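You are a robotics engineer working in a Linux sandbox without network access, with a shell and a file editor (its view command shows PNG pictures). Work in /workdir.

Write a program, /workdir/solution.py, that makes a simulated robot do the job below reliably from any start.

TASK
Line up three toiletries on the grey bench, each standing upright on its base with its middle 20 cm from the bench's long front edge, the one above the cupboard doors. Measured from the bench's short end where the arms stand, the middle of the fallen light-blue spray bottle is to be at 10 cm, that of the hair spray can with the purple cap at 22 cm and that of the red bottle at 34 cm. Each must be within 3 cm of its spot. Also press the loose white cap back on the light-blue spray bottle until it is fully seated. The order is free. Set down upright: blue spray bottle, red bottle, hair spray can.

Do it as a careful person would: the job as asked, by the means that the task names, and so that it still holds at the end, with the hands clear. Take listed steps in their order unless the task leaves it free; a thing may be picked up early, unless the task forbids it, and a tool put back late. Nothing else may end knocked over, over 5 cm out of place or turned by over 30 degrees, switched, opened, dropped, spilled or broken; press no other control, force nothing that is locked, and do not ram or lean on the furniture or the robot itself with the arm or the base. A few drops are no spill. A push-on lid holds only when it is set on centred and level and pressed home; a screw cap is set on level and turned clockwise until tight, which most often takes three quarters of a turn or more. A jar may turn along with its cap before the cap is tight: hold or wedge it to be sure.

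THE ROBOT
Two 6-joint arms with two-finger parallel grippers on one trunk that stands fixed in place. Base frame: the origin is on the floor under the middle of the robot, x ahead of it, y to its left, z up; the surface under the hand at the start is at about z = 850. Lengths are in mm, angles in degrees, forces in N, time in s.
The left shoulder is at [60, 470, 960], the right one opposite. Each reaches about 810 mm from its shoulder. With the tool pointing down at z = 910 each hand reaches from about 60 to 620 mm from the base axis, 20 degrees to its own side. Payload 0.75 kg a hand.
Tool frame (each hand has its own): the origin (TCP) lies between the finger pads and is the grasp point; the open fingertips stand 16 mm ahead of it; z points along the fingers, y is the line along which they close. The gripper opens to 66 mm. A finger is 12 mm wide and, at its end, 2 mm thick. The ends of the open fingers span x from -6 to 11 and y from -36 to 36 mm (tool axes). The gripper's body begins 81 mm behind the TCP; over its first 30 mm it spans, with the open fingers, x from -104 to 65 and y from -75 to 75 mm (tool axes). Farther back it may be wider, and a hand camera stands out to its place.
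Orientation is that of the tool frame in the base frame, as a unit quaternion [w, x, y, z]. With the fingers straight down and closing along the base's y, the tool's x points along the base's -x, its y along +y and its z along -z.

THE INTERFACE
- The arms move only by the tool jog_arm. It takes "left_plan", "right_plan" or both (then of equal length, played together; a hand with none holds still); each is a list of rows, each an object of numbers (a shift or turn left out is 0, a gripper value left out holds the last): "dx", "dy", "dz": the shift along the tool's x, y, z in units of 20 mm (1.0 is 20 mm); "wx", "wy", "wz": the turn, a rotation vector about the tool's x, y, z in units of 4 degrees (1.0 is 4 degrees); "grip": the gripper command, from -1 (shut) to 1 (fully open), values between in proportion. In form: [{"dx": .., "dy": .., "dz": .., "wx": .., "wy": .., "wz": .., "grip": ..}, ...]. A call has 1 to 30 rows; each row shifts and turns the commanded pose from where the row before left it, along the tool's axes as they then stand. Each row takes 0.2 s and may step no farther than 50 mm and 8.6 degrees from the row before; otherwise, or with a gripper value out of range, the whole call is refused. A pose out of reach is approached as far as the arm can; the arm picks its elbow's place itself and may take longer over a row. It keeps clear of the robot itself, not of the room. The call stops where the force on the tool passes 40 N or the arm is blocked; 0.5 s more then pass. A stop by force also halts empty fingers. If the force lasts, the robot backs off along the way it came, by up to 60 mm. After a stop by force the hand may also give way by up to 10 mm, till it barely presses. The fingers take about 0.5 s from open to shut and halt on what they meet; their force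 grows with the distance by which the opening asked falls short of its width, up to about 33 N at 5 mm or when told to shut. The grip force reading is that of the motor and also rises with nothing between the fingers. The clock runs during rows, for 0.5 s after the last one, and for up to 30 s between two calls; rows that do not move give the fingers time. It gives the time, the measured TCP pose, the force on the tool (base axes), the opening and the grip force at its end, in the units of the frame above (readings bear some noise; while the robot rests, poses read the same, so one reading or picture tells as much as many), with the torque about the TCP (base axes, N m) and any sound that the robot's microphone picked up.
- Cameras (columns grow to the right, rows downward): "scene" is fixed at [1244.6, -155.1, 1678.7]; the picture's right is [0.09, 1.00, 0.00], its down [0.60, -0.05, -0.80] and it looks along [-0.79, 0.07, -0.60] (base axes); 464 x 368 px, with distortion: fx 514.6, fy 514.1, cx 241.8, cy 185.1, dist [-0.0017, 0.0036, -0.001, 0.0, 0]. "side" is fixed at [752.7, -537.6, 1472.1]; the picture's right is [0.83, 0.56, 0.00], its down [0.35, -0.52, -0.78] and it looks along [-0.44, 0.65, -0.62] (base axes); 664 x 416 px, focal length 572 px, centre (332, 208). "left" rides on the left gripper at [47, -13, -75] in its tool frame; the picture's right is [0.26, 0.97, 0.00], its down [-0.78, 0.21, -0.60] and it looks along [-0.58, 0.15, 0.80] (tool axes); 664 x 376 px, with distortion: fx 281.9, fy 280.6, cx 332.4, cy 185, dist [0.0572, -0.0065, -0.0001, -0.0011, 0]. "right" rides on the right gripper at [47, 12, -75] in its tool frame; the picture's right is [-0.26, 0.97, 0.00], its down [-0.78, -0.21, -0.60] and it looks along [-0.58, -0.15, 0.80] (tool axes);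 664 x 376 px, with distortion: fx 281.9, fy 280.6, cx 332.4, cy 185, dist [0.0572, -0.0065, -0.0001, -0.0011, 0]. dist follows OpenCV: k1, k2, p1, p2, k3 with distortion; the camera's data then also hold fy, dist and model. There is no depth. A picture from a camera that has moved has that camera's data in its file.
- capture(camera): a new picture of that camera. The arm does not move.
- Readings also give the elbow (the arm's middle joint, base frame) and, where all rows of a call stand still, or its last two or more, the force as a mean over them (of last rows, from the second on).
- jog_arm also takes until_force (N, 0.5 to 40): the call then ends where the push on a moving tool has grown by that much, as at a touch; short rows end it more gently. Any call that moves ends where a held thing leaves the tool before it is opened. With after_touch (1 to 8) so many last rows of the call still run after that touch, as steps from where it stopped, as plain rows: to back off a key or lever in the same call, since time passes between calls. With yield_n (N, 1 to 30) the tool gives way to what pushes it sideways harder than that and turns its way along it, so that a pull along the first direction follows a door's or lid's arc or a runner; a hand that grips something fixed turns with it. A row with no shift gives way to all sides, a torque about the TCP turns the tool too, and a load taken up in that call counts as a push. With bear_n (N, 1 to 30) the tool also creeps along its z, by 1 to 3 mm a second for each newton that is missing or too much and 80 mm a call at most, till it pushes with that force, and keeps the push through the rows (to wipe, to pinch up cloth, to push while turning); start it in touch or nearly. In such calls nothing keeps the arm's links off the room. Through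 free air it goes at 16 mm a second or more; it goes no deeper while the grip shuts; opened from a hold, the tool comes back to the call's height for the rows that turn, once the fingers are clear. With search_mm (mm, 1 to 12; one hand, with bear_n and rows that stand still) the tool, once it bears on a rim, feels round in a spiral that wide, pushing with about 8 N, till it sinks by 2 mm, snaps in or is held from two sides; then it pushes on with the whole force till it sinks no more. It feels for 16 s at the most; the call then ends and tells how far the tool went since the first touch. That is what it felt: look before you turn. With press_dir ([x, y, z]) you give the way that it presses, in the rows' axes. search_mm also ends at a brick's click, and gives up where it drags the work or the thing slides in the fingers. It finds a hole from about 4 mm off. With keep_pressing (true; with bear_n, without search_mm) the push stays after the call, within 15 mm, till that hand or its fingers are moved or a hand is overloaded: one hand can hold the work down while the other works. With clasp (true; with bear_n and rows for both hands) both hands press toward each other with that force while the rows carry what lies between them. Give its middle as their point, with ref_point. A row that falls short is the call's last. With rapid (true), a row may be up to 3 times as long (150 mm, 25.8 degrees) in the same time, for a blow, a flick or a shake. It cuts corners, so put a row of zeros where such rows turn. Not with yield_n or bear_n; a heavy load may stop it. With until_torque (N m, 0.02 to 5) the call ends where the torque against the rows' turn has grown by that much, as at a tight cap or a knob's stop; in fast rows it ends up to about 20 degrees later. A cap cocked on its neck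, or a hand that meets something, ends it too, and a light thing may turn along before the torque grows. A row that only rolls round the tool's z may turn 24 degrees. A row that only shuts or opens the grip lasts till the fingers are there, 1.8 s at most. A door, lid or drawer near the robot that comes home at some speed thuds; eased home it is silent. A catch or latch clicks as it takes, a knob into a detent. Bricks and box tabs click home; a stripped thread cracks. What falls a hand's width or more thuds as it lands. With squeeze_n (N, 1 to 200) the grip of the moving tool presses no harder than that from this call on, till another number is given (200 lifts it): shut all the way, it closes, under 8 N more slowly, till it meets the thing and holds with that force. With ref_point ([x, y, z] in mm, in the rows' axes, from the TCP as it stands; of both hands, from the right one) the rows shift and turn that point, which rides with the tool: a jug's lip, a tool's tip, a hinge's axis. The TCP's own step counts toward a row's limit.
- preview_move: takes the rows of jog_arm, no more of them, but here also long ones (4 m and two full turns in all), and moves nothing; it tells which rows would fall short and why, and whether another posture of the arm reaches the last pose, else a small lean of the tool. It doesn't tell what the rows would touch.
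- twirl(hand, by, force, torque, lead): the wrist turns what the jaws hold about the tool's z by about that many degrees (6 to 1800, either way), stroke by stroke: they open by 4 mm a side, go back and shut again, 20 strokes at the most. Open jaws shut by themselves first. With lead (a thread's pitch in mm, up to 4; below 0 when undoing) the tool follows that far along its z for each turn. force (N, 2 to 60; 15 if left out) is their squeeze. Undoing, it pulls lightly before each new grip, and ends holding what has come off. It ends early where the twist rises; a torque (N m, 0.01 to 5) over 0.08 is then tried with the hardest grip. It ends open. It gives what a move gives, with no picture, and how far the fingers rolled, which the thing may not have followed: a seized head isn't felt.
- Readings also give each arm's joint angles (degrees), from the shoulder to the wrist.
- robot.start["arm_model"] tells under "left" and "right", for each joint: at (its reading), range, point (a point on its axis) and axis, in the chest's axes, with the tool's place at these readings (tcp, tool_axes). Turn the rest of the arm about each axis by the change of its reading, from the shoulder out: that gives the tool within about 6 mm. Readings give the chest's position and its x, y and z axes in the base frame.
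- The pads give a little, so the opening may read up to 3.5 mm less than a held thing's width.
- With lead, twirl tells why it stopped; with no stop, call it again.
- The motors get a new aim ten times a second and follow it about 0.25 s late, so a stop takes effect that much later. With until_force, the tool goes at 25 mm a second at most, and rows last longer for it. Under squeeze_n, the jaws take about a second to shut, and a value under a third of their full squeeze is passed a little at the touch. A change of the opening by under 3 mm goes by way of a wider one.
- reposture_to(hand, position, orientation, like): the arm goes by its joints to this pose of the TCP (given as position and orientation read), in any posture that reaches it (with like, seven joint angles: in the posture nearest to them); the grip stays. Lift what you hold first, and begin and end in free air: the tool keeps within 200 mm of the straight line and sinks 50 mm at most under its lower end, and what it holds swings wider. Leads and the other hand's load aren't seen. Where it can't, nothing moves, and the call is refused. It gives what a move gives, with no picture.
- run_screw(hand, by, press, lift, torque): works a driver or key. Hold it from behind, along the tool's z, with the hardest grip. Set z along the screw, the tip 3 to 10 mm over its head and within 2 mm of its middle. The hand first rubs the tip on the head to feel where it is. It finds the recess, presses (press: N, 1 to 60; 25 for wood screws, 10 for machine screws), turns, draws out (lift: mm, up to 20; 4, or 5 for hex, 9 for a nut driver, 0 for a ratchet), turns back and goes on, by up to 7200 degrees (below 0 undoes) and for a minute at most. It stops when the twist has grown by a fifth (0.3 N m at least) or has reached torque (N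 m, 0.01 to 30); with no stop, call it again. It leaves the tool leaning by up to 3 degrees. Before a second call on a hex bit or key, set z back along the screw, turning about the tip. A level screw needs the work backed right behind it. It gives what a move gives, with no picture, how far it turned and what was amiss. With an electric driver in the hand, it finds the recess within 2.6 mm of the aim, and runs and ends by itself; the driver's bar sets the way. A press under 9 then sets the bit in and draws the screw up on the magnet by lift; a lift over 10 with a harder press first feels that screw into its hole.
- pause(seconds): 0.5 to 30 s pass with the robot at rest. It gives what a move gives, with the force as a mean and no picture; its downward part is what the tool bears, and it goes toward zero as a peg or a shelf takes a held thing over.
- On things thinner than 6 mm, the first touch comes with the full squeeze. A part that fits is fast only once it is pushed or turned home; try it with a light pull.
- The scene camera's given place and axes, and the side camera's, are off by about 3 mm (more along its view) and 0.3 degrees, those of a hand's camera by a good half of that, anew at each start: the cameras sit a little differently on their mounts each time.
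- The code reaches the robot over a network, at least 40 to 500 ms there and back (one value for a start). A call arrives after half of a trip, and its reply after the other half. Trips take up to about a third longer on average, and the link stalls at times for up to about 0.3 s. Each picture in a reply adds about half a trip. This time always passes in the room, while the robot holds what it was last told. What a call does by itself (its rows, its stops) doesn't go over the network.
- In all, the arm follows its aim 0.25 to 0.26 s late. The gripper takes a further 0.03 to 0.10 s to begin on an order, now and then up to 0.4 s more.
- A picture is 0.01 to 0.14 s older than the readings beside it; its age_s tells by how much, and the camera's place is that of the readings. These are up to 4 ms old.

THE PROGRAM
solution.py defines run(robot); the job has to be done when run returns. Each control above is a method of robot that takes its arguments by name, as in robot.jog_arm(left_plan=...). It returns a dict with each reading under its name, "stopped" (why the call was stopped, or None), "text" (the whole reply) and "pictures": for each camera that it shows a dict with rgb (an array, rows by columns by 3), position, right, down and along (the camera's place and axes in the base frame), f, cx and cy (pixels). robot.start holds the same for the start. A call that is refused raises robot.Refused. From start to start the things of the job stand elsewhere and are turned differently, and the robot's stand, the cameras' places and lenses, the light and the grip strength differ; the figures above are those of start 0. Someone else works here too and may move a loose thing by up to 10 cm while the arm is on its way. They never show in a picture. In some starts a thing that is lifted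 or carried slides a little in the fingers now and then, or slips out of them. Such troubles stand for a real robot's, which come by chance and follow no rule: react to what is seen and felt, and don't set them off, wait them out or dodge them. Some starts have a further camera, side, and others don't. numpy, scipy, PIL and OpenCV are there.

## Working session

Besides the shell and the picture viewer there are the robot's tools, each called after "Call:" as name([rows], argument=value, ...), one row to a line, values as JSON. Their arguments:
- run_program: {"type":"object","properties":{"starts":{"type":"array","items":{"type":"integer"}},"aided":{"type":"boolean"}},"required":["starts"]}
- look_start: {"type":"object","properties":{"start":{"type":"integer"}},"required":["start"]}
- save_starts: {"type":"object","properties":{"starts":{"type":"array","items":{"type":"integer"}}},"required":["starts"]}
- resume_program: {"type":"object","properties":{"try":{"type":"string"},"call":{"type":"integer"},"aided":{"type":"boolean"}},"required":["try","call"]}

Start 0 reads:
clock: 0.0
left_position: [286.2, 45.9, 1051.2]
left_orientation: [-0.003, 0.001, 1.0, 0.006]
left_force: [-0.3, 0.5, -0.3]
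left_moment: [0.06, -0.01, -0.02]
left_opening: 65.9
left_grip_force: 0.1
left_joint angles: [61.9, 26.6, 0.0, 54.0, 0.0, 100.3, 61.8]
left_elbow: [147.9, 304.1, 1202.0]
right_position: [360.8, -212.0, 1053.5]
right_orientation: [-0.003, 0.0, 1.0, -0.004]
right_force: [-0.6, -0.2, -1.0]
right_moment: [-0.01, 0.01, -0.02]
right_opening: 65.9
right_grip_force: 0.0
right_joint angles: [40.6, 7.5, 0.0, 81.8, 0.0, 91.3, 40.5]
right_elbow: [135.0, -405.9, 1250.0]
chest position: [-0.0, 0.1, 960.0]
chest axes: [[1.0, 0.0, 0.0], [0.0, 1.0, 0.0], [0.0, 0.0, 1.0]]
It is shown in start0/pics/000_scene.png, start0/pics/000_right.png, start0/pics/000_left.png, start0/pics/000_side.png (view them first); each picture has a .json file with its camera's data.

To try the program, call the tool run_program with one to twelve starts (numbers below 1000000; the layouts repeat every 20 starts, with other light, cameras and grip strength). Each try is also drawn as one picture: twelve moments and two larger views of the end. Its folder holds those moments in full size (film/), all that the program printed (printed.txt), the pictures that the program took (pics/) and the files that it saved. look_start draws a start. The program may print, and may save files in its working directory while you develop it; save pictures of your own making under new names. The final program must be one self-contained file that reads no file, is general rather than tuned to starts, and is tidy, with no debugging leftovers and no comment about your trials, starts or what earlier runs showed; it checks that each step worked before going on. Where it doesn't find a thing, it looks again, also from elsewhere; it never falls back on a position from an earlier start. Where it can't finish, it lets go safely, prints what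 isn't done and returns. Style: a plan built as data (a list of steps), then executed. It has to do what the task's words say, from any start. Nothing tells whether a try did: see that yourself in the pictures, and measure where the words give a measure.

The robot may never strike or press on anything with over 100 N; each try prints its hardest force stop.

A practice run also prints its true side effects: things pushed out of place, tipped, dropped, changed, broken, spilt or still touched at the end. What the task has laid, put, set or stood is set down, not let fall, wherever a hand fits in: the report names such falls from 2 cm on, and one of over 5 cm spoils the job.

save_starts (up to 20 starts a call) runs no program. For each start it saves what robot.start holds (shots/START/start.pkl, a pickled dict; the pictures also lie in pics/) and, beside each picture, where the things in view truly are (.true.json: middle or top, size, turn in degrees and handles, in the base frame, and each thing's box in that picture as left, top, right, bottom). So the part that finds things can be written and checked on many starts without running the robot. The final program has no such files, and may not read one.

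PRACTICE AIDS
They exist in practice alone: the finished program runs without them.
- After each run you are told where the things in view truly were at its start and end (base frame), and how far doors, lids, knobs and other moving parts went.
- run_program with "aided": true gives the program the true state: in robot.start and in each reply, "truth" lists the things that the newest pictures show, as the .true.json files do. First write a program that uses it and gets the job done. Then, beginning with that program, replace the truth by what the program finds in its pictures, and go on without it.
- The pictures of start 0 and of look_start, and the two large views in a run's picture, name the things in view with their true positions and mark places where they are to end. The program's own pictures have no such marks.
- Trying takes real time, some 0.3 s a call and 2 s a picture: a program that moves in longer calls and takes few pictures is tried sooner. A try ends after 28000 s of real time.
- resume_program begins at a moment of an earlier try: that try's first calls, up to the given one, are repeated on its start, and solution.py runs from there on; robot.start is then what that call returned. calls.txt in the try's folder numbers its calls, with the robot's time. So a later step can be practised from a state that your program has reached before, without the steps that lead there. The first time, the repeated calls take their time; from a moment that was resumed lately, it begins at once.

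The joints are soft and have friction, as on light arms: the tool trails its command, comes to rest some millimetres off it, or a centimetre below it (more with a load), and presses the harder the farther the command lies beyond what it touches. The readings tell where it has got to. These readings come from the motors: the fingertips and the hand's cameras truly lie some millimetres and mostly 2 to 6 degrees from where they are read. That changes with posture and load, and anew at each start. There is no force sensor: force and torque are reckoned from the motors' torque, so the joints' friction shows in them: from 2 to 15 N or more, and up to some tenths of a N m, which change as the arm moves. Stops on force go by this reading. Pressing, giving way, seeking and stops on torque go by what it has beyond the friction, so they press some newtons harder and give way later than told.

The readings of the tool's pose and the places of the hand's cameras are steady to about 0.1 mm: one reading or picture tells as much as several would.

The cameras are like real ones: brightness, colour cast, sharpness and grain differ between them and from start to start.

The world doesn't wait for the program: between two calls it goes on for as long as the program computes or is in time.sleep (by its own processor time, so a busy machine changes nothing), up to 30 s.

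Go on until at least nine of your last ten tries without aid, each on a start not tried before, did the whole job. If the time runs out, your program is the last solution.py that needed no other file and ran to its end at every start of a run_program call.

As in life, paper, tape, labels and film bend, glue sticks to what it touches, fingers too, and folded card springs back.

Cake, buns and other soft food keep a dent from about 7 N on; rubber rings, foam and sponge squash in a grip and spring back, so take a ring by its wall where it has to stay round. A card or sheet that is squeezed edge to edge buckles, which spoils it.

```bash
cd /workdir; ls -laR . | head -50; for f in start0/pics/*.json; do echo $f; cat $f; echo; done; nproc; free -g; python3 -V; pip list 2>/dev/null
```

```text
.:
total 16
drwxr-xr-x  4 agent agent 4096 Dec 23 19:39 .
drwxr-xr-x 22 root  root  4096 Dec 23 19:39 ..
drwxr-xr-x  2 agent agent 4096 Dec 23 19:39 pics
drwxr-xr-x  3 agent agent 4096 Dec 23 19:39 start0

./pics:
total 8
drwxr-xr-x 2 agent agent 4096 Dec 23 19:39 .
drwxr-xr-x 4 agent agent 4096 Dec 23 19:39 ..

./start0:
total 12
drwxr-xr-x 3 agent agent 4096 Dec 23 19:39 .
drwxr-xr-x 4 agent agent 4096 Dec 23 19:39 ..
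drwxr-xr-x 2 agent agent 4096 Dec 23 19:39 pics

./start0/pics:
total 1348
drwxr-xr-x 2 agent agent   4096 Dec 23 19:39 .
drwxr-xr-x 3 agent agent   4096 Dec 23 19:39 ..
-rw-r--r-- 1 agent agent    275 Jan  1  1970 000_left.json
-rw-r--r-- 1 agent agent 331512 Jan  1  1970 000_left.png
-rw-r--r-- 1 agent agent    279 Jan  1  1970 000_right.json
-rw-r--r-- 1 agent agent 375324 Jan  1  1970 000_right.png
-rw-r--r-- 1 agent agent    272 Jan  1  1970 000_scene.json
-rw-r--r-- 1 agent agent 270275 Jan  1  1970 000_scene.png
-rw-r--r-- 1 agent agent    195 Jan  1  1970 000_side.json
-rw-r--r-- 1 agent agent 376156 Jan  1  1970 000_side.png
start0/pics/000_left.json
{"position": [239.6, 31.6, 1126.0], "right": [-0.2545, 0.9669, 0.0137], "down": [0.7809, 0.1971, 0.5926], "along": [0.5704, 0.1615, -0.8053], "f": 281.9, "cx": 332.4, "cy": 185.0, "fy": 280.6, "dist": [0.0572, -0.0065, -0.0001, -0.0011, 0], "model": "radial", "age_s": 0.033}
start0/pics/000_right.json
{"position": [314.5, -199.3, 1129.6], "right": [0.2558, 0.9667, -0.0085], "down": [0.7807, -0.2014, 0.5915], "along": [0.5701, -0.1579, -0.8062], "f": 281.9, "cx": 332.4, "cy": 185.0, "fy": 280.6, "dist": [0.0572, -0.0065, -0.0001, -0.0011, 0], "model": "radial", "age_s": 0.029}
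start0/pics/000_scene.json
{"position": [1244.6, -155.1, 1678.7], "right": [0.0886, 0.9961, 0.0], "down": [0.6011, -0.0535, -0.7974], "along": [-0.7943, 0.0707, -0.6035], "f": 514.6, "cx": 241.8, "cy": 185.1, "fy": 514.1, "dist": [-0.0017, 0.0036, -0.001, 0.0, 0], "model": "radial", "age_s": 0.091}
start0/pics/000_side.json
{"position": [752.7, -537.6, 1472.1], "right": [0.8304, 0.5571, 0.0], "down": [0.3472, -0.5175, -0.782], "along": [-0.4357, 0.6494, -0.6232], "f": 571.5, "cx": 332.0, "cy": 208.0, "age_s": 0.086}
2
               total        used        free      shared  buff/cache   available
Mem:               3           0           3           0           0           3
Swap:              0           0           0
Python 3.13.15
```

View /workdir/start0/pics/000_scene.png

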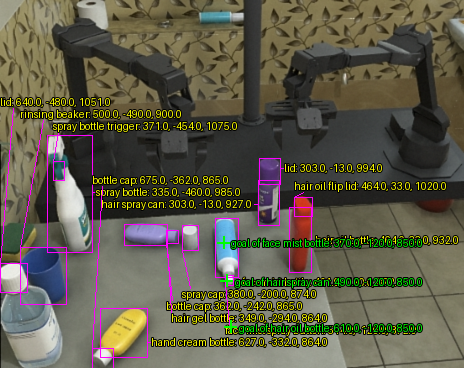

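View /workdir/start0/pics/000_side.png

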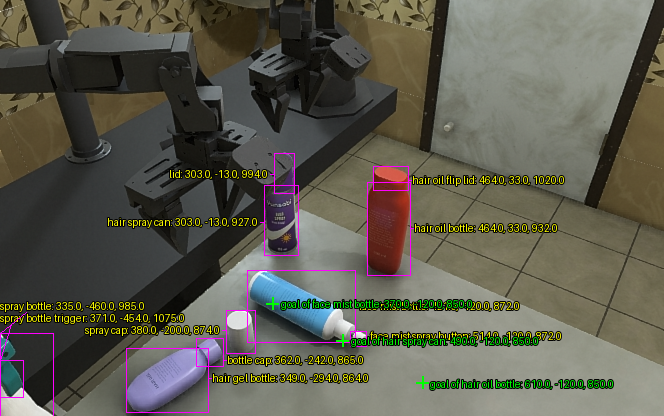

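View /workdir/start0/pics/000_left.png

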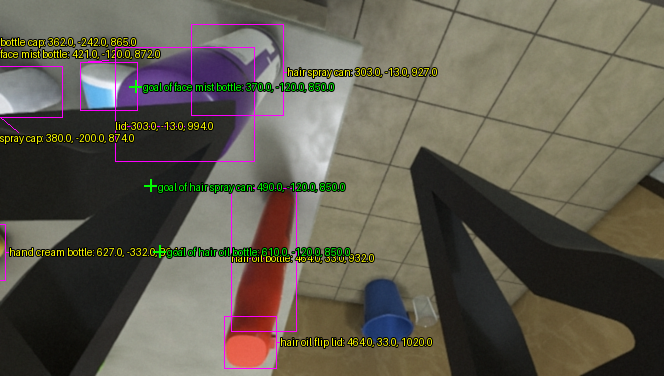

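View /workdir/start0/pics/000_right.png

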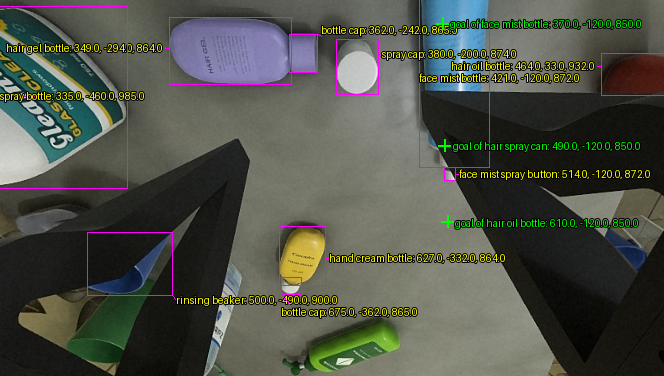

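Call:
save_starts(starts=[0,1,2,3,4,5,6,7,8,9,10,11,12,13,14,15,16,17,18,19])

```text
shots/0: start.pkl, pics/000_scene.true.json, pics/000_right.true.json, pics/000_left.true.json, pics/000_side.true.json
shots/1: start.pkl, pics/000_scene.true.json, pics/000_right.true.json, pics/000_left.true.json, pics/000_side.true.json
shots/2: start.pkl, pics/000_scene.true.json, pics/000_right.true.json, pics/000_left.true.json, pics/000_side.true.json
shots/3: start.pkl, pics/000_scene.true.json, pics/000_right.true.json, pics/000_left.true.json, pics/000_side.true.json
shots/4: start.pkl, pics/000_scene.true.json, pics/000_right.true.json, pics/000_left.true.json, pics/000_side.true.json
shots/5: start.pkl, pics/000_scene.true.json, pics/000_right.true.json, pics/000_left.true.json, pics/000_side.true.json
shots/6: start.pkl, pics/000_scene.true.json, pics/000_right.true.json, pics/000_left.true.json, pics/000_side.true.json
shots/7: start.pkl, pics/000_scene.true.json, pics/000_right.true.json, pics/000_left.true.json, pics/000_side.true.json
shots/8: start.pkl, pics/000_scene.true.json, pics/000_right.true.json, pics/000_left.true.json, pics/000_side.true.json
shots/9: start.pkl, pics/000_scene.true.json, pics/000_right.true.json, pics/000_left.true.json, pics/000_side.true.json
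shots/10: start.pkl, pics/000_scene.true.json, pics/000_right.true.json, pics/000_left.true.json, pics/000_side.true.json
shots/11: start.pkl, pics/000_scene.true.json, pics/000_right.true.json, pics/000_left.true.json, pics/000_side.true.json
shots/12: start.pkl, pics/000_scene.true.json, pics/000_right.true.json, pics/000_left.true.json, pics/000_side.true.json
shots/13: start.pkl, pics/000_scene.true.json, pics/000_right.true.json, pics/000_left.true.json, pics/000_side.true.json
shots/14: start.pkl, pics/000_scene.true.json, pics/000_right.true.json, pics/000_left.true.json, pics/000_side.true.json
shots/15: start.pkl, pics/000_scene.true.json, pics/000_right.true.json, pics/000_left.true.json, pics/000_side.true.json
shots/16: start.pkl, pics/000_scene.true.json, pics/000_right.true.json, pics/000_left.true.json, pics/000_side.true.json
shots/17: start.pkl, pics/000_scene.true.json, pics/000_right.true.json, pics/000_left.true.json, pics/000_side.true.json
shots/18: start.pkl, pics/000_scene.true.json, pics/000_right.true.json, pics/000_left.true.json, pics/000_side.true.json
shots/19: start.pkl, pics/000_scene.true.json, pics/000_right.true.json, pics/000_left.true.json, pics/000_side.true.json
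```

```bash
cd /workdir; ls shots/0 shots/0/pics; cat shots/0/pics/000_scene.true.json; echo; python3 -c "
import pickle,numpy as np
d=pickle.load(open('shots/0/start.pkl','rb'))
for k,v in d.items():
    if k=='pictures':
        for c,p in v.items(): print(c,{a:(b if a!='rgb' else b.shape) for a,b in p.items()})
    else: print(k,repr(v))
"; python3 -c "import scipy,cv2,PIL,numpy;print(scipy.__version__,cv2.__version__,PIL.__version__,numpy.__version__)"; python3 -c "import matplotlib; print(matplotlib.__version__)"
```

```text
shots/0:
pics
start.pkl

shots/0/pics:
000_left.json
000_left.png
000_left.true.json
000_right.json
000_right.png
000_right.true.json
000_scene.json
000_scene.png
000_scene.true.json
000_side.json
000_side.png
000_side.true.json
{"time_s": 0.0, "things": [{"name": "face mist bottle", "centre": [421.0, -120.0, 872.0], "size": [45.0, 45.0, 162.0], "yaw": 90.0, "tilt": 90, "foot_top_z": [846.0, 898.0], "box": [215, 218, 238, 277]}, {"name": "bench front", "top": [1050.0, -48.0, 850.0], "size": [244.0, 1520.0], "yaw": 90.0}, {"name": "hair oil bottle", "centre": [464.0, 33.0, 932.0], "size": [62.0, 34.0, 163.0], "yaw": -176.0, "tilt": 0, "foot_top_z": [850.0, 1013.0], "box": [289, 207, 311, 272]}, {"name": "hair spray can", "centre": [303.0, -13.0, 927.0], "size": [48.0, 48.0, 154.0], "yaw": 37.0, "tilt": 0, "foot_top_z": [850.0, 1004.0], "box": [258, 180, 279, 225]}, {"name": "lid", "centre": [303.0, -13.0, 994.0], "size": [48.0, 48.0, 43.0], "yaw": 37.0, "tilt": 0, "foot_top_z": [973.0, 1016.0], "box": [259, 158, 280, 184]}, {"name": "spray cap", "centre": [380.0, -200.0, 874.0], "size": [33.0, 32.0, 49.0], "yaw": 90.0, "tilt": 0, "foot_top_z": [850.0, 899.0], "box": [182, 225, 198, 250]}, {"name": "hair oil flip lid", "centre": [464.0, 33.0, 1020.0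], "handles": [[463.0, 51.0, 1018.0]], "moves": "turns", "axis": [1.0, 0.07, 0.0], "pivot": [465.0, 17.0, 1014.0], "now": -0.0, "shut_open": [0.0, 150.0], "box": [294, 197, 312, 216]}, {"name": "bottle cap", "centre": [362.0, -242.0, 865.0], "size": [30.0, 30.0, 21.0], "yaw": 166.0, "tilt": 89, "foot_top_z": [850.0, 880.0], "box": [166, 230, 178, 243]}, {"name": "hair gel bottle", "centre": [349.0, -294.0, 864.0], "size": [50.0, 29.0, 116.0], "yaw": 166.0, "tilt": 89, "foot_top_z": [849.0, 879.0], "box": [124, 224, 167, 245]}, {"name": "spray bottle trigger", "centre": [371.0, -454.0, 1075.0], "handles": [[378.0, -452.0, 1070.0]], "moves": "turns", "axis": [-0.17, 0.98, 0.0], "pivot": [367.0, -454.0, 1098.0], "now": -0.0, "shut_open": [0.0, 20.0], "box": [53, 161, 64, 180]}, {"name": "face mist spray button", "centre": [514.0, -120.0, 872.0], "handles": [[521.0, -120.0, 872.0]], "moves": "slides", "axis": [-1.0, 0.0, 0.0], "now": -0.0, "shut_open": [0.0, 5.0], "box": [225, 275, 233, 285]}, {"name": "spray bottle", "centre": [335.0, -460.0, 985.0], "size": [111.0, 58.0, 270.0], "yaw": -170.0, "tilt": 0, "foot_top_z": [850.0, 1120.0], "box": [47, 135, 92, 252]}, {"name": "hand cream bottle", "centre": [627.0, -332.0, 864.0], "size": [54.0, 29.0, 122.0], "yaw": -122.0, "tilt": 89, "foot_top_z": [849.0, 879.0], "box": [100, 308, 147, 357]}, {"name": "rinsing beaker", "centre": [500.0, -490.0, 900.0], "size": [74.0, 72.0, 100.0], "yaw": 90.0, "tilt": 0, "foot_top_z": [850.0, 950.0], "box": [20, 247, 66, 304]}, {"name": "lid", "centre": [640.0, -480.0, 1051.0], "size": [38.0, 38.0, 30.0], "yaw": -175.0, "tilt": 0, "foot_top_z": [1036.0, 1066.0], "box": [0, 263, 27, 292]}, {"name": "bottle cap", "centre": [675.0, -362.0, 865.0], "size": [30.0, 30.0, 21.0], "yaw": -122.0, "tilt":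 89, "foot_top_z": [850.0, 880.0], "box": [92, 348, 113, 368]}]}
stopped None
text 'clock: 0.0\nleft_position: [286.2, 45.9, 1051.2]\nleft_orientation: [-0.003, 0.001, 1.0, 0.006]\nleft_force: [-0.3, 0.5, -0.3]\nleft_moment: [0.06, -0.01, -0.02]\nleft_opening: 65.9\nleft_grip_force: 0.1\nleft_joint angles: [61.9, 26.6, 0.0, 54.0, 0.0, 100.3, 61.8]\nleft_elbow: [147.9, 304.1, 1202.0]\nright_position: [360.8, -212.0, 1053.5]\nright_orientation: [-0.003, 0.0, 1.0, -0.004]\nright_force: [-0.6, -0.2, -1.0]\nright_moment: [-0.01, 0.01, -0.02]\nright_opening: 65.9\nright_grip_force: 0.0\nright_joint angles: [40.6, 7.5, 0.0, 81.8, 0.0, 91.3, 40.5]\nright_elbow: [135.0, -405.9, 1250.0]\nchest position: [-0.0, 0.1, 960.0]\nchest axes: [[1.0, 0.0, 0.0], [0.0, 1.0, 0.0], [0.0, 0.0, 1.0]]'
clock 0.0
left_position [286.2, 45.9, 1051.2]
left_orientation [-0.003, 0.001, 1.0, 0.006]
left_force [-0.3, 0.5, -0.3]
left_moment [0.06, -0.01, -0.02]
left_opening 65.9
left_grip_force 0.1
left_joint angles [61.9, 26.6, 0.0, 54.0, 0.0, 100.3, 61.8]
left_elbow [147.9, 304.1, 1202.0]
right_position [360.8, -212.0, 1053.5]
right_orientation [-0.003, 0.0, 1.0, -0.004]
right_force [-0.6, -0.2, -1.0]
right_moment [-0.01, 0.01, -0.02]
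right_opening 65.9
right_grip_force 0.0
right_joint angles [40.6, 7.5, 0.0, 81.8, 0.0, 91.3, 40.5]
right_elbow [135.0, -405.9, 1250.0]
chest position [-0.0, 0.1, 960.0]
chest axes [[1.0, 0.0, 0.0], [0.0, 1.0, 0.0], [0.0, 0.0, 1.0]]
scene {'position': array([1244.6, -155.1, 1678.7]), 'right': array([0.0886, 0.9961, 0.    ]), 'down': array([ 0.6011, -0.0535, -0.7974]), 'along': array([-0.7943,  0.0707, -0.6035]), 'f': 514.6, 'cx': 241.8, 'cy': 185.1, 'fy': 514.1, 'dist': array([-0.0017,  0.0036, -0.001 ,  0.    ,  0.    ]), 'model': 'radial', 'age_s': 0.091, 'rgb': (368, 464, 3)}
right {'position': array([ 314.5, -199.3, 1129.6]), 'right': array([ 0.2558,  0.9667, -0.0085]), 'down': array([ 0.7807, -0.2014,  0.5915]), 'along': array([ 0.5701, -0.1579, -0.8062]), 'f': 281.9, 'cx': 332.4, 'cy': 185.0, 'fy': 280.6, 'dist': array([ 0.0572, -0.0065, -0.0001, -0.0011,  0.    ]), 'model': 'radial', 'age_s': 0.029, 'rgb': (376, 664, 3)}
left {'position': array([ 239.6,   31.6, 1126. ]), 'right': array([-0.2545,  0.9669,  0.0137]), 'down': array([0.7809, 0.1971, 0.5926]), 'along': array([ 0.5704,  0.1615, -0.8053]), 'f': 281.9, 'cx': 332.4, 'cy': 185.0, 'fy': 280.6, 'dist': array([ 0.0572, -0.0065, -0.0001, -0.0011,  0.    ]), 'model': 'radial', 'age_s': 0.033, 'rgb': (376, 664, 3)}
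side {'position': array([ 752.7, -537.6, 1472.1]), 'right': array([0.8304, 0.5571, 0.    ]), 'down': array([ 0.3472, -0.5175, -0.782 ]), 'along': array([-0.4357,  0.6494, -0.6232]), 'f': 571.5, 'cx': 332.0, 'cy': 208.0, 'age_s': 0.086, 'rgb': (416, 664, 3)}
arm_model {'left': {'at': [61.91, 26.61, 0.0, 53.95, 0.05, 100.27, 61.79], 'range': [[-175.0, 175.0], [-104.0, 70.0], [0.0, 0.0], [2.0, 178.0], [-175.0, 175.0], [-105.0, 126.0], [-175.0, 175.0]], 'point': [[60.0, 470.0, -48.0], [60.0, 470.0, 0.0], [60.0, 470.0, 0.0], [148.3, 304.5, 241.5], [241.2, 130.4, 274.3], [287.7, 43.4, 290.7], [286.9, 44.7, 186.0]], 'axis': [[0.0, 0.0, -1.0], [0.8822, 0.4708, 0.0], [0.0, 0.0, 0.0], [0.8822, 0.4708, 0.0], [-0.4645, 0.8703, -0.164], [0.8823, 0.4707, -0.0008], [0.0076, -0.0125, 0.9999]], 'slides': [False, False, False, False, False, False, False], 'tcp': [286.2, 45.9, 91.0], 'tool_axes': [[-1.0, 0.0013, 0.0068], [0.0014, 0.9999, 0.0125], [-0.0068, 0.0125, -0.9999]]}, 'right': {'at': [40.61, 7.5, 0.0, 81.81, 0.02, 91.26, 40.54], 'range': [[-175.0, 175.0], [-104.0, 70.0], [0.0, 0.0], [2.0, 178.0], [-175.0, 175.0], [-105.0, 126.0], [-175.0, 175.0]], 'point': [[60.0, -470.0, -48.1], [60.0, -470.0, 0.0], [60.0, -470.0, 0.0], [134.6, -406.1, 289.7], [286.4, -275.9, 292.1], [362.3, -210.8, 293.3], [361.5, -211.5, 188.5]], 'axis': [[0.0, 0.0, 1.0], [-0.6509, 0.7591, 0.0], [0.0, 0.0, 0.0], [-0.6509, 0.7591, 0.0], [0.7591, 0.6509, 0.012], [-0.6509, 0.7591, 0.0003], [-0.0078, -0.0062, -1.0]], 'slides': [False, False, False, False, False, False, False], 'tcp': [360.8, -212.0, 93.5], 'tool_axes': [[-1.0, -0.0005, 0.007], [-0.0005, 1.0, -0.0062], [-0.007, -0.0062, -1.0]]}}
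1.16.1 4.12.0 12.3.0 2.3.5Traceback (most recent call last):
  File "<string>", line 1, in <module>
    import matplotlib; print(matplotlib.__version__)
    ^^^^^^^^^^^^^^^^^
ModuleNotFoundError: No module named 'matplotlib'
```

```bash
cd /workdir; mkdir -p dev; cat > dev/summ.py <<'E'
import json,glob,pickle,sys,numpy as np
for s in map(int,sys.argv[1:]):
    d=pickle.load(open(f'shots/{s}/start.pkl','rb'))
    T={}
    for f in glob.glob(f'shots/{s}/pics/*.true.json'):
        for t in json.load(open(f))['things']:
            T[(t['name'],tuple(t.get('centre',t.get('top',()))))]=t
    print('==',s,list(d['pictures']),'L',d['left_position'],'R',d['right_position'],'chest',d['chest position'], 'scene',d['pictures']['scene']['position'],d['pictures']['scene']['f'], d['pictures']['scene']['rgb'].shape)
    for k,t in sorted(T.items()):
        if t['name'] in('face mist bottle','hair oil bottle','hair spray can','spray cap','bench front') or 'top' in t:
            print('   ',t['name'],t.get('centre',t.get('top')),t.get('size'),t.get('yaw'),t.get('tilt'))
    print('    others:',[(t['name'],t.get('centre')[:2] if 'centre' in t else None) for k,t in sorted(T.items()) if 'size' in t and t['name'] not in('face mist bottle','hair oil bottle','hair spray can','spray cap','bench front','lid','bottle cap')])
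E
python3 dev/summ.py $(seq 0 19)
```

```text
== 0 ['scene', 'right', 'left', 'side'] L [286.2, 45.9, 1051.2] R [360.8, -212.0, 1053.5] chest [-0.0, 0.1, 960.0] scene [1244.6 -155.1 1678.7] 514.6 (368, 464, 3)
    bench front [1050.0, -48.0, 850.0] [244.0, 1520.0] 90.0 None
    face mist bottle [421.0, -120.0, 872.0] [45.0, 45.0, 162.0] 90.0 90
    hair oil bottle [464.0, 33.0, 932.0] [62.0, 34.0, 163.0] -176.0 0
    hair spray can [303.0, -13.0, 927.0] [48.0, 48.0, 154.0] 37.0 0
    spray cap [380.0, -200.0, 874.0] [33.0, 32.0, 49.0] 90.0 0
    others: [('hair gel bottle', [349.0, -294.0]), ('hand cream bottle', [627.0, -332.0]), ('rinsing beaker', [500.0, -490.0]), ('spray bottle', [335.0, -460.0])]
== 1 ['scene', 'right', 'left', 'side'] L [281.5, 71.8, 1051.8] R [399.5, -314.2, 1083.6] chest [-0.1, 0.3, 959.9] scene [1562.6   94.6 1894. ] 514.6 (368, 464, 3)
    bench front [1050.0, -48.0, 850.0] [244.0, 1520.0] 90.0 None
    face mist bottle [421.0, -120.0, 872.0] [45.0, 45.0, 162.0] 90.0 90
    hair oil bottle [525.0, 28.0, 932.0] [62.0, 34.0, 163.0] 96.0 0
    hair spray can [338.0, -32.0, 927.0] [48.0, 48.0, 154.0] 53.0 0
    spray cap [380.0, -200.0, 874.0] [33.0, 32.0, 49.0] 90.0 0
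    others: [('hair gel bottle', [349.0, -294.0]), ('rinsing beaker', [500.0, -490.0]), ('spray bottle', [335.0, -460.0]), ('toothbrush', [417.0, -593.0]), ('toothbrush mug', [395.0, -605.0])]
== 2 ['scene', 'right', 'left', 'side'] L [285.6, 51.3, 1052.2] R [354.5, -268.8, 1100.1] chest [0.0, 0.0, 960.0] scene [ 951.1 -359.6 1411.2] 514.6 (368, 464, 3)
    bench front [1050.0, -48.0, 850.0] [244.0, 1520.0] 90.0 None
    face mist bottle [421.0, -120.0, 872.0] [45.0, 45.0, 162.0] 90.0 90
    hair oil bottle [487.0, -8.0, 932.0] [62.0, 34.0, 163.0] 40.0 0
    hair spray can [340.0, -29.0, 927.0] [48.0, 48.0, 154.0] -101.0 0
    spray cap [380.0, -200.0, 874.0] [33.0, 32.0, 49.0] 90.0 0
    others: [('hair gel bottle', [349.0, -294.0]), ('rinsing beaker', [500.0, -490.0]), ('spray bottle', [335.0, -460.0]), ('toothbrush', [417.0, -593.0]), ('toothbrush mug', [395.0, -605.0])]
== 3 ['scene', 'right', 'left', 'side'] L [286.7, 45.7, 1051.5] R [273.5, -225.7, 1147.2] chest [0.0, -0.0, 960.0] scene [ 850.8 -465.3 1437.7] 514.6 (368, 464, 3)
    bench front [1050.0, -48.0, 850.0] [244.0, 1520.0] 90.0 None
    face mist bottle [421.0, -120.0, 872.0] [45.0, 45.0, 162.0] 90.0 90
    hair oil bottle [566.0, -30.0, 932.0] [62.0, 34.0, 163.0] -174.0 0
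    hair spray can [364.0, 44.0, 927.0] [48.0, 48.0, 154.0] -121.0 0
    spray cap [380.0, -200.0, 874.0] [33.0, 32.0, 49.0] 90.0 0
    others: [('hair gel bottle', [349.0, -294.0]), ('rinsing beaker', [500.0, -490.0]), ('spray bottle', [335.0, -460.0]), ('toothbrush mug', [395.0, -605.0])]
== 4 ['scene', 'right', 'left', 'side'] L [283.7, 60.7, 1051.8] R [355.3, -222.1, 1055.5] chest [-0.0, 0.1, 960.1] scene [ 978.9 -277.3 1383.3] 514.6 (368, 464, 3)
    bench front [1050.0, 2.0, 850.0] [244.0, 1520.0] 90.0 None
    face mist bottle [421.0, -70.0, 872.0] [45.0, 45.0, 162.0] 90.0 90
    hair oil bottle [559.0, 84.0, 932.0] [62.0, 34.0, 163.0] 85.0 0
    hair spray can [338.0, 4.0, 927.0] [48.0, 48.0, 154.0] 154.0 0
    spray cap [380.0, -150.0, 874.0] [33.0, 32.0, 49.0] 90.0 0
    others: [('hair gel bottle', [349.0, -244.0]), ('hand cream bottle', [627.0, -282.0]), ('rinsing beaker', [500.0, -440.0]), ('spray bottle', [335.0, -410.0]), ('toothbrush mug', [395.0, -555.0])]
== 5 ['scene', 'right', 'left', 'side'] L [273.6, 97.3, 1085.9] R [265.8, -115.5, 1094.8] chest [-0.0, 0.1, 960.0] scene [1175.8 -485.1 1667. ] 514.6 (368, 464, 3)
    bench front [1100.0, 2.0, 850.0] [244.0, 1520.0] 90.0 None
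    face mist bottle [471.0, -70.0, 872.0] [45.0, 45.0, 162.0] 90.0 90
    hair oil bottle [520.0, 66.0, 932.0] [62.0, 34.0, 163.0] -93.0 0
    hair spray can [381.0, 90.0, 927.0] [48.0, 48.0, 154.0] -106.0 0
    spray cap [430.0, -150.0, 874.0] [33.0, 32.0, 49.0] 90.0 0
    others: [('hair gel bottle', [399.0, -244.0]), ('spray bottle', [382.0, -406.0])]
== 6 ['scene', 'right', 'left', 'side'] L [277.8, 85.6, 1082.3] R [363.3, -207.3, 1053.2] chest [0.0, -0.2, 959.9] scene [ 666.4 -501.2 1574.2] 514.6 (368, 464, 3)
    bench front [1100.0, 2.0, 850.0] [244.0, 1520.0] 90.0 None
    face mist bottle [471.0, -70.0, 872.0] [45.0, 45.0, 162.0] 90.0 90
    hair oil bottle [519.0, 7.0, 932.0] [62.0, 34.0, 163.0] 173.0 0
    hair spray can [409.0, 8.0, 927.0] [48.0, 48.0, 154.0] 180.0 0
    spray cap [430.0, -150.0, 874.0] [33.0, 32.0, 49.0] 90.0 0
    others: [('hair gel bottle', [399.0, -244.0]), ('hand cream bottle', [677.0, -282.0]), ('rinsing beaker', [550.0, -440.0]), ('spray bottle', [385.0, -410.0]), ('toothbrush mug', [445.0, -555.0])]
== 7 ['scene', 'right', 'left', 'side'] L [284.6, 57.0, 1052.2] R [344.3, -238.3, 1054.0] chest [0.1, -0.0, 960.1] scene [ 820.1 -532.8 1414. ] 514.6 (368, 464, 3)
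    bench front [1050.0, -48.0, 850.0] [244.0, 1520.0] 90.0 None
    face mist bottle [421.0, -120.0, 872.0] [45.0, 45.0, 162.0] 90.0 90
    hair oil bottle [606.0, 20.0, 932.0] [62.0, 34.0, 163.0] 28.0 0
    hair spray can [367.0, 47.0, 927.0] [48.0, 48.0, 154.0] -58.0 0
    spray cap [380.0, -200.0, 874.0] [33.0, 32.0, 49.0] 90.0 0
    others: [('hair gel bottle', [349.0, -294.0]), ('hand cream bottle', [627.0, -332.0]), ('rinsing beaker', [500.0, -490.0]), ('spray bottle', [335.0, -460.0]), ('toothbrush mug', [395.0, -605.0])]
== 8 ['scene', 'right', 'left', 'side'] L [281.6, 70.8, 1051.5] R [355.9, -218.6, 1052.6] chest [0.0, -0.1, 960.1] scene [ 838.6 -427.3 1473.7] 514.6 (368, 464, 3)
    bench front [1050.0, 2.0, 850.0] [244.0, 1520.0] 90.0 None
    face mist bottle [421.0, -70.0, 872.0] [45.0, 45.0, 162.0] 90.0 90
    hair oil bottle [602.0, 50.0, 932.0] [62.0, 34.0, 163.0] 53.0 0
    hair spray can [376.0, 0.0, 927.0] [48.0, 48.0, 154.0] 72.0 0
    spray cap [380.0, -150.0, 874.0] [33.0, 32.0, 49.0] 90.0 0
    others: [('hair gel bottle', [349.0, -244.0]), ('hand cream bottle', [627.0, -282.0]), ('rinsing beaker', [500.0, -440.0]), ('spray bottle', [335.0, -410.0]), ('toothbrush mug', [395.0, -555.0])]
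== 9 ['scene', 'right', 'left', 'side'] L [279.8, 76.6, 1096.7] R [362.3, -208.0, 1052.9] chest [0.1, -0.0, 959.9] scene [1267.3  193.6 1669.8] 514.6 (368, 464, 3)
    bench front [1100.0, 2.0, 850.0] [244.0, 1520.0] 90.0 None
    face mist bottle [471.0, -70.0, 872.0] [45.0, 45.0, 162.0] 90.0 90
    hair oil bottle [618.0, 70.0, 932.0] [62.0, 34.0, 163.0] 126.0 0
    hair spray can [421.0, 1.0, 927.0] [48.0, 48.0, 154.0] 85.0 0
    spray cap [430.0, -150.0, 874.0] [33.0, 32.0, 49.0] 90.0 0
    others: [('hair gel bottle', [399.0, -244.0]), ('hand cream bottle', [677.0, -282.0]), ('rinsing beaker', [550.0, -440.0]), ('spray bottle', [385.0, -410.0]), ('toothbrush', [467.0, -543.0]), ('toothbrush mug', [445.0, -555.0])]
== 10 ['scene', 'right', 'left', 'side'] L [286.7, 45.6, 1051.8] R [348.5, -231.9, 1053.9] chest [0.1, 0.3, 959.9] scene [ 673.6 -495.7 1563.5] 514.6 (368, 464, 3)
    bench front [1050.0, -48.0, 850.0] [244.0, 1520.0] 90.0 None
    face mist bottle [421.0, -120.0, 872.0] [45.0, 45.0, 162.0] 90.0 90
    hair oil bottle [528.0, 26.0, 932.0] [62.0, 34.0, 163.0] -142.0 0
    hair spray can [395.0, 49.0, 927.0] [48.0, 48.0, 154.0] 57.0 0
    spray cap [380.0, -200.0, 874.0] [33.0, 32.0, 49.0] 90.0 0
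    others: [('hair gel bottle', [349.0, -294.0]), ('hand cream bottle', [627.0, -332.0]), ('rinsing beaker', [500.0, -490.0]), ('spray bottle', [335.0, -460.0]), ('toothbrush mug', [395.0, -605.0])]
== 11 ['scene', 'right', 'left', 'side'] L [283.2, 64.0, 1051.7] R [388.2, -322.7, 1090.7] chest [0.1, 0.1, 960.2] scene [ 656.3 -453.4 1624.6] 514.6 (368, 464, 3)
    bench front [1050.0, -48.0, 850.0] [244.0, 1520.0] 90.0 None
    face mist bottle [421.0, -120.0, 872.0] [45.0, 45.0, 162.0] 90.0 90
    hair oil bottle [488.0, 40.0, 932.0] [62.0, 34.0, 163.0] -144.0 0
    hair spray can [380.0, 53.0, 927.0] [48.0, 48.0, 154.0] -33.0 0
    spray cap [380.0, -200.0, 874.0] [33.0, 32.0, 49.0] 90.0 0
    others: [('hair gel bottle', [349.0, -294.0]), ('hand cream bottle', [627.0, -332.0]), ('rinsing beaker', [500.0, -490.0]), ('spray bottle', [335.0, -460.0]), ('toothbrush mug', [395.0, -605.0])]
== 12 ['scene', 'right', 'left', 'side'] L [280.2, 76.0, 1052.6] R [285.6, -209.3, 1149.1] chest [0.2, 0.1, 960.1] scene [ 763.   576.  1824.6] 514.6 (368, 464, 3)
    bench front [1050.0, -48.0, 850.0] [244.0, 1520.0] 90.0 None
    face mist bottle [421.0, -120.0, 872.0] [45.0, 45.0, 162.0] 90.0 90
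    hair oil bottle [558.0, -21.0, 932.0] [62.0, 34.0, 163.0] -7.0 0
    hair spray can [348.0, 16.0, 927.0] [48.0, 48.0, 154.0] 17.0 0
    spray cap [380.0, -200.0, 874.0] [33.0, 32.0, 49.0] 90.0 0
    others: [('hair gel bottle', [349.0, -294.0]), ('rinsing beaker', [500.0, -490.0]), ('spray bottle', [335.0, -460.0]), ('toothbrush', [374.0, -619.0]), ('toothbrush', [417.0, -593.0]), ('toothbrush mug', [395.0, -605.0])]
== 13 ['scene', 'right', 'left', 'side'] L [283.1, 63.6, 1091.8] R [365.2, -203.8, 1052.7] chest [-0.0, -0.0, 960.0] scene [ 693.2  226.2 1636.8] 514.6 (368, 464, 3)
    bench front [1050.0, 2.0, 850.0] [244.0, 1520.0] 90.0 None
    face mist bottle [421.0, -70.0, 872.0] [45.0, 45.0, 162.0] 90.0 90
    hair oil bottle [434.0, -4.0, 932.0] [62.0, 34.0, 163.0] 4.0 0
    hair spray can [324.0, 67.0, 927.0] [48.0, 48.0, 154.0] -83.0 0
    spray cap [380.0, -150.0, 874.0] [33.0, 32.0, 49.0] 90.0 0
    others: [('hair gel bottle', [349.0, -244.0]), ('hand cream bottle', [627.0, -282.0]), ('rinsing beaker', [500.0, -440.0]), ('spray bottle', [335.0, -410.0]), ('toothbrush mug', [395.0, -555.0])]
== 14 ['scene', 'right', 'left', 'side'] L [328.3, 134.0, 1051.7] R [304.2, -180.9, 1095.2] chest [-0.1, -0.0, 960.0] scene [ 883.5 -298.6 1491.6] 491.7 (368, 464, 3)
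    bench front [1050.0, 2.0, 850.0] [244.0, 1520.0] 90.0 None
    face mist bottle [421.0, -70.0, 872.0] [45.0, 45.0, 162.0] 90.0 90
    hair oil bottle [455.0, 88.0, 932.0] [62.0, 34.0, 163.0] 52.0 0
    hair spray can [341.0, 7.0, 927.0] [48.0, 48.0, 154.0] -75.0 0
    spray cap [380.0, -150.0, 874.0] [33.0, 32.0, 49.0] 90.0 0
    others: [('hair gel bottle', [349.0, -244.0]), ('hand cream bottle', [627.0, -282.0]), ('rinsing beaker', [500.0, -440.0]), ('spray bottle', [335.0, -410.0]), ('toothbrush', [417.0, -543.0]), ('toothbrush mug', [395.0, -555.0])]
== 15 ['scene', 'right', 'left', 'side'] L [276.3, 88.0, 1051.9] R [363.2, -206.5, 1052.8] chest [0.0, -0.1, 960.0] scene [ 753.5 -427.4 1586.9] 514.6 (368, 464, 3)
    bench front [1100.0, -48.0, 850.0] [244.0, 1520.0] 90.0 None
    face mist bottle [471.0, -120.0, 872.0] [45.0, 45.0, 162.0] 90.0 90
    hair oil bottle [587.0, 38.0, 932.0] [62.0, 34.0, 163.0] -155.0 0
    hair spray can [389.0, 44.0, 927.0] [48.0, 48.0, 154.0] -68.0 0
    spray cap [430.0, -200.0, 874.0] [33.0, 32.0, 49.0] 90.0 0
    others: [('hair gel bottle', [399.0, -294.0]), ('hand cream bottle', [677.0, -332.0]), ('rinsing beaker', [550.0, -490.0]), ('spray bottle', [385.0, -460.0])]
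== 16 ['scene', 'right', 'left', 'side'] L [335.8, 112.3, 1052.2] R [320.5, -150.1, 1052.7] chest [-0.1, -0.1, 960.1] scene [ 747.8  586.3 1860.4] 514.6 (368, 464, 3)
    bench front [1050.0, 2.0, 850.0] [244.0, 1520.0] 90.0 None
    face mist bottle [421.0, -70.0, 872.0] [45.0, 45.0, 162.0] 90.0 90
    hair oil bottle [457.0, 51.0, 932.0] [62.0, 34.0, 163.0] 146.0 0
    hair spray can [354.0, -7.0, 927.0] [48.0, 48.0, 154.0] 89.0 0
    spray cap [380.0, -150.0, 874.0] [33.0, 32.0, 49.0] 90.0 0
    others: [('hair gel bottle', [349.0, -244.0]), ('hand cream bottle', [627.0, -282.0]), ('rinsing beaker', [500.0, -440.0]), ('spray bottle', [335.0, -410.0]), ('toothbrush mug', [395.0, -555.0])]
== 17 ['scene', 'right', 'left', 'side'] L [284.4, 57.2, 1051.5] R [408.2, -289.1, 1052.7] chest [-0.1, -0.1, 960.0] scene [1222.6 -349.1 1666.6] 514.6 (368, 464, 3)
    bench front [1050.0, -48.0, 850.0] [244.0, 1520.0] 90.0 None
    face mist bottle [421.0, -120.0, 872.0] [45.0, 45.0, 162.0] 90.0 90
    hair oil bottle [489.0, -30.0, 932.0] [62.0, 34.0, 163.0] 55.0 0
    hair spray can [334.0, -43.0, 927.0] [48.0, 48.0, 154.0] -8.0 0
    spray cap [380.0, -200.0, 874.0] [33.0, 32.0, 49.0] 90.0 0
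    others: [('hair gel bottle', [349.0, -294.0]), ('hand cream bottle', [627.0, -332.0]), ('mouthwash bottle', [640.0, -480.0]), ('rinsing beaker', [500.0, -490.0]), ('spray bottle', [335.0, -460.0])]
== 18 ['scene', 'right', 'left', 'side'] L [331.0, 127.4, 1051.9] R [306.9, -176.1, 1081.3] chest [0.1, -0.0, 960.0] scene [ 848.8 -431.  1427.5] 514.6 (368, 464, 3)
    bench front [1050.0, 2.0, 850.0] [244.0, 1520.0] 90.0 None
    face mist bottle [421.0, -70.0, 872.0] [45.0, 45.0, 162.0] 90.0 90
    hair oil bottle [552.0, -2.0, 932.0] [62.0, 34.0, 163.0] 21.0 0
    hair spray can [377.0, 18.0, 927.0] [48.0, 48.0, 154.0] -68.0 0
    spray cap [380.0, -150.0, 874.0] [33.0, 32.0, 49.0] 90.0 0
    others: [('hair gel bottle', [349.0, -244.0]), ('hand cream bottle', [627.0, -282.0]), ('rinsing beaker', [500.0, -440.0]), ('spray bottle', [335.0, -410.0]), ('toothbrush', [417.0, -543.0]), ('toothbrush mug', [395.0, -555.0])]
== 19 ['scene', 'right', 'left', 'side'] L [285.3, 53.6, 1051.6] R [280.4, -216.2, 1136.7] chest [-0.1, 0.1, 959.9] scene [1199.2  -13.7 1736.7] 514.6 (368, 464, 3)
    bench front [1050.0, -48.0, 850.0] [244.0, 1520.0] 90.0 None
    face mist bottle [421.0, -120.0, 872.0] [45.0, 45.0, 162.0] 90.0 90
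    hair oil bottle [527.0, -36.0, 932.0] [62.0, 34.0, 163.0] -77.0 0
    hair spray can [339.0, -8.0, 927.0] [48.0, 48.0, 154.0] 155.0 0
    spray cap [380.0, -200.0, 874.0] [33.0, 32.0, 49.0] 90.0 0
    others: [('hair gel bottle', [349.0, -294.0]), ('rinsing beaker', [500.0, -490.0]), ('spray bottle', [335.0, -460.0]), ('toothbrush', [374.0, -619.0]), ('toothbrush', [417.0, -593.0]), ('toothbrush mug', [395.0, -605.0])]
```

```bash
cd /workdir; cat > dev/mont.py <<'E'
import sys,cv2,numpy as np
def mont(files,cols,out,scale=1.0,labels=None):
    ims=[cv2.imread(f) if isinstance(f,str) else f for f in files]
    ims=[cv2.resize(i,None,fx=scale,fy=scale,interpolation=cv2.INTER_AREA if scale<1 else cv2.INTER_CUBIC) for i in ims]
    h=max(i.shape[0] for i in ims);w=max(i.shape[1] for i in ims)
    rows=(len(ims)+cols-1)//cols
    M=np.zeros((rows*h,cols*w,3),np.uint8)
    for k,i in enumerate(ims):
        y,x=k//cols*h,k%cols*w
        M[y:y+i.shape[0],x:x+i.shape[1]]=i
        l=labels[k] if labels else (files[k][-28:] if isinstance(files[k],str) else str(k))
        cv2.putText(M,str(l),(x+3,y+14),0,0.45,(0,255,255),1)
    cv2.imwrite(out,M)
if __name__=='__main__':
    mont(sys.argv[4:],int(sys.argv[2]),sys.argv[1],float(sys.argv[3]))
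E
python3 dev/mont.py pics/scenes_a.png 4 1.0 $(for i in $(seq 0 11); do echo shots/$i/pics/000_scene.png; done)
python3 dev/mont.py pics/scenes_b.png 4 1.0 $(for i in $(seq 12 19); do echo shots/$i/pics/000_scene.png; done)
```

```text
(no output)
```

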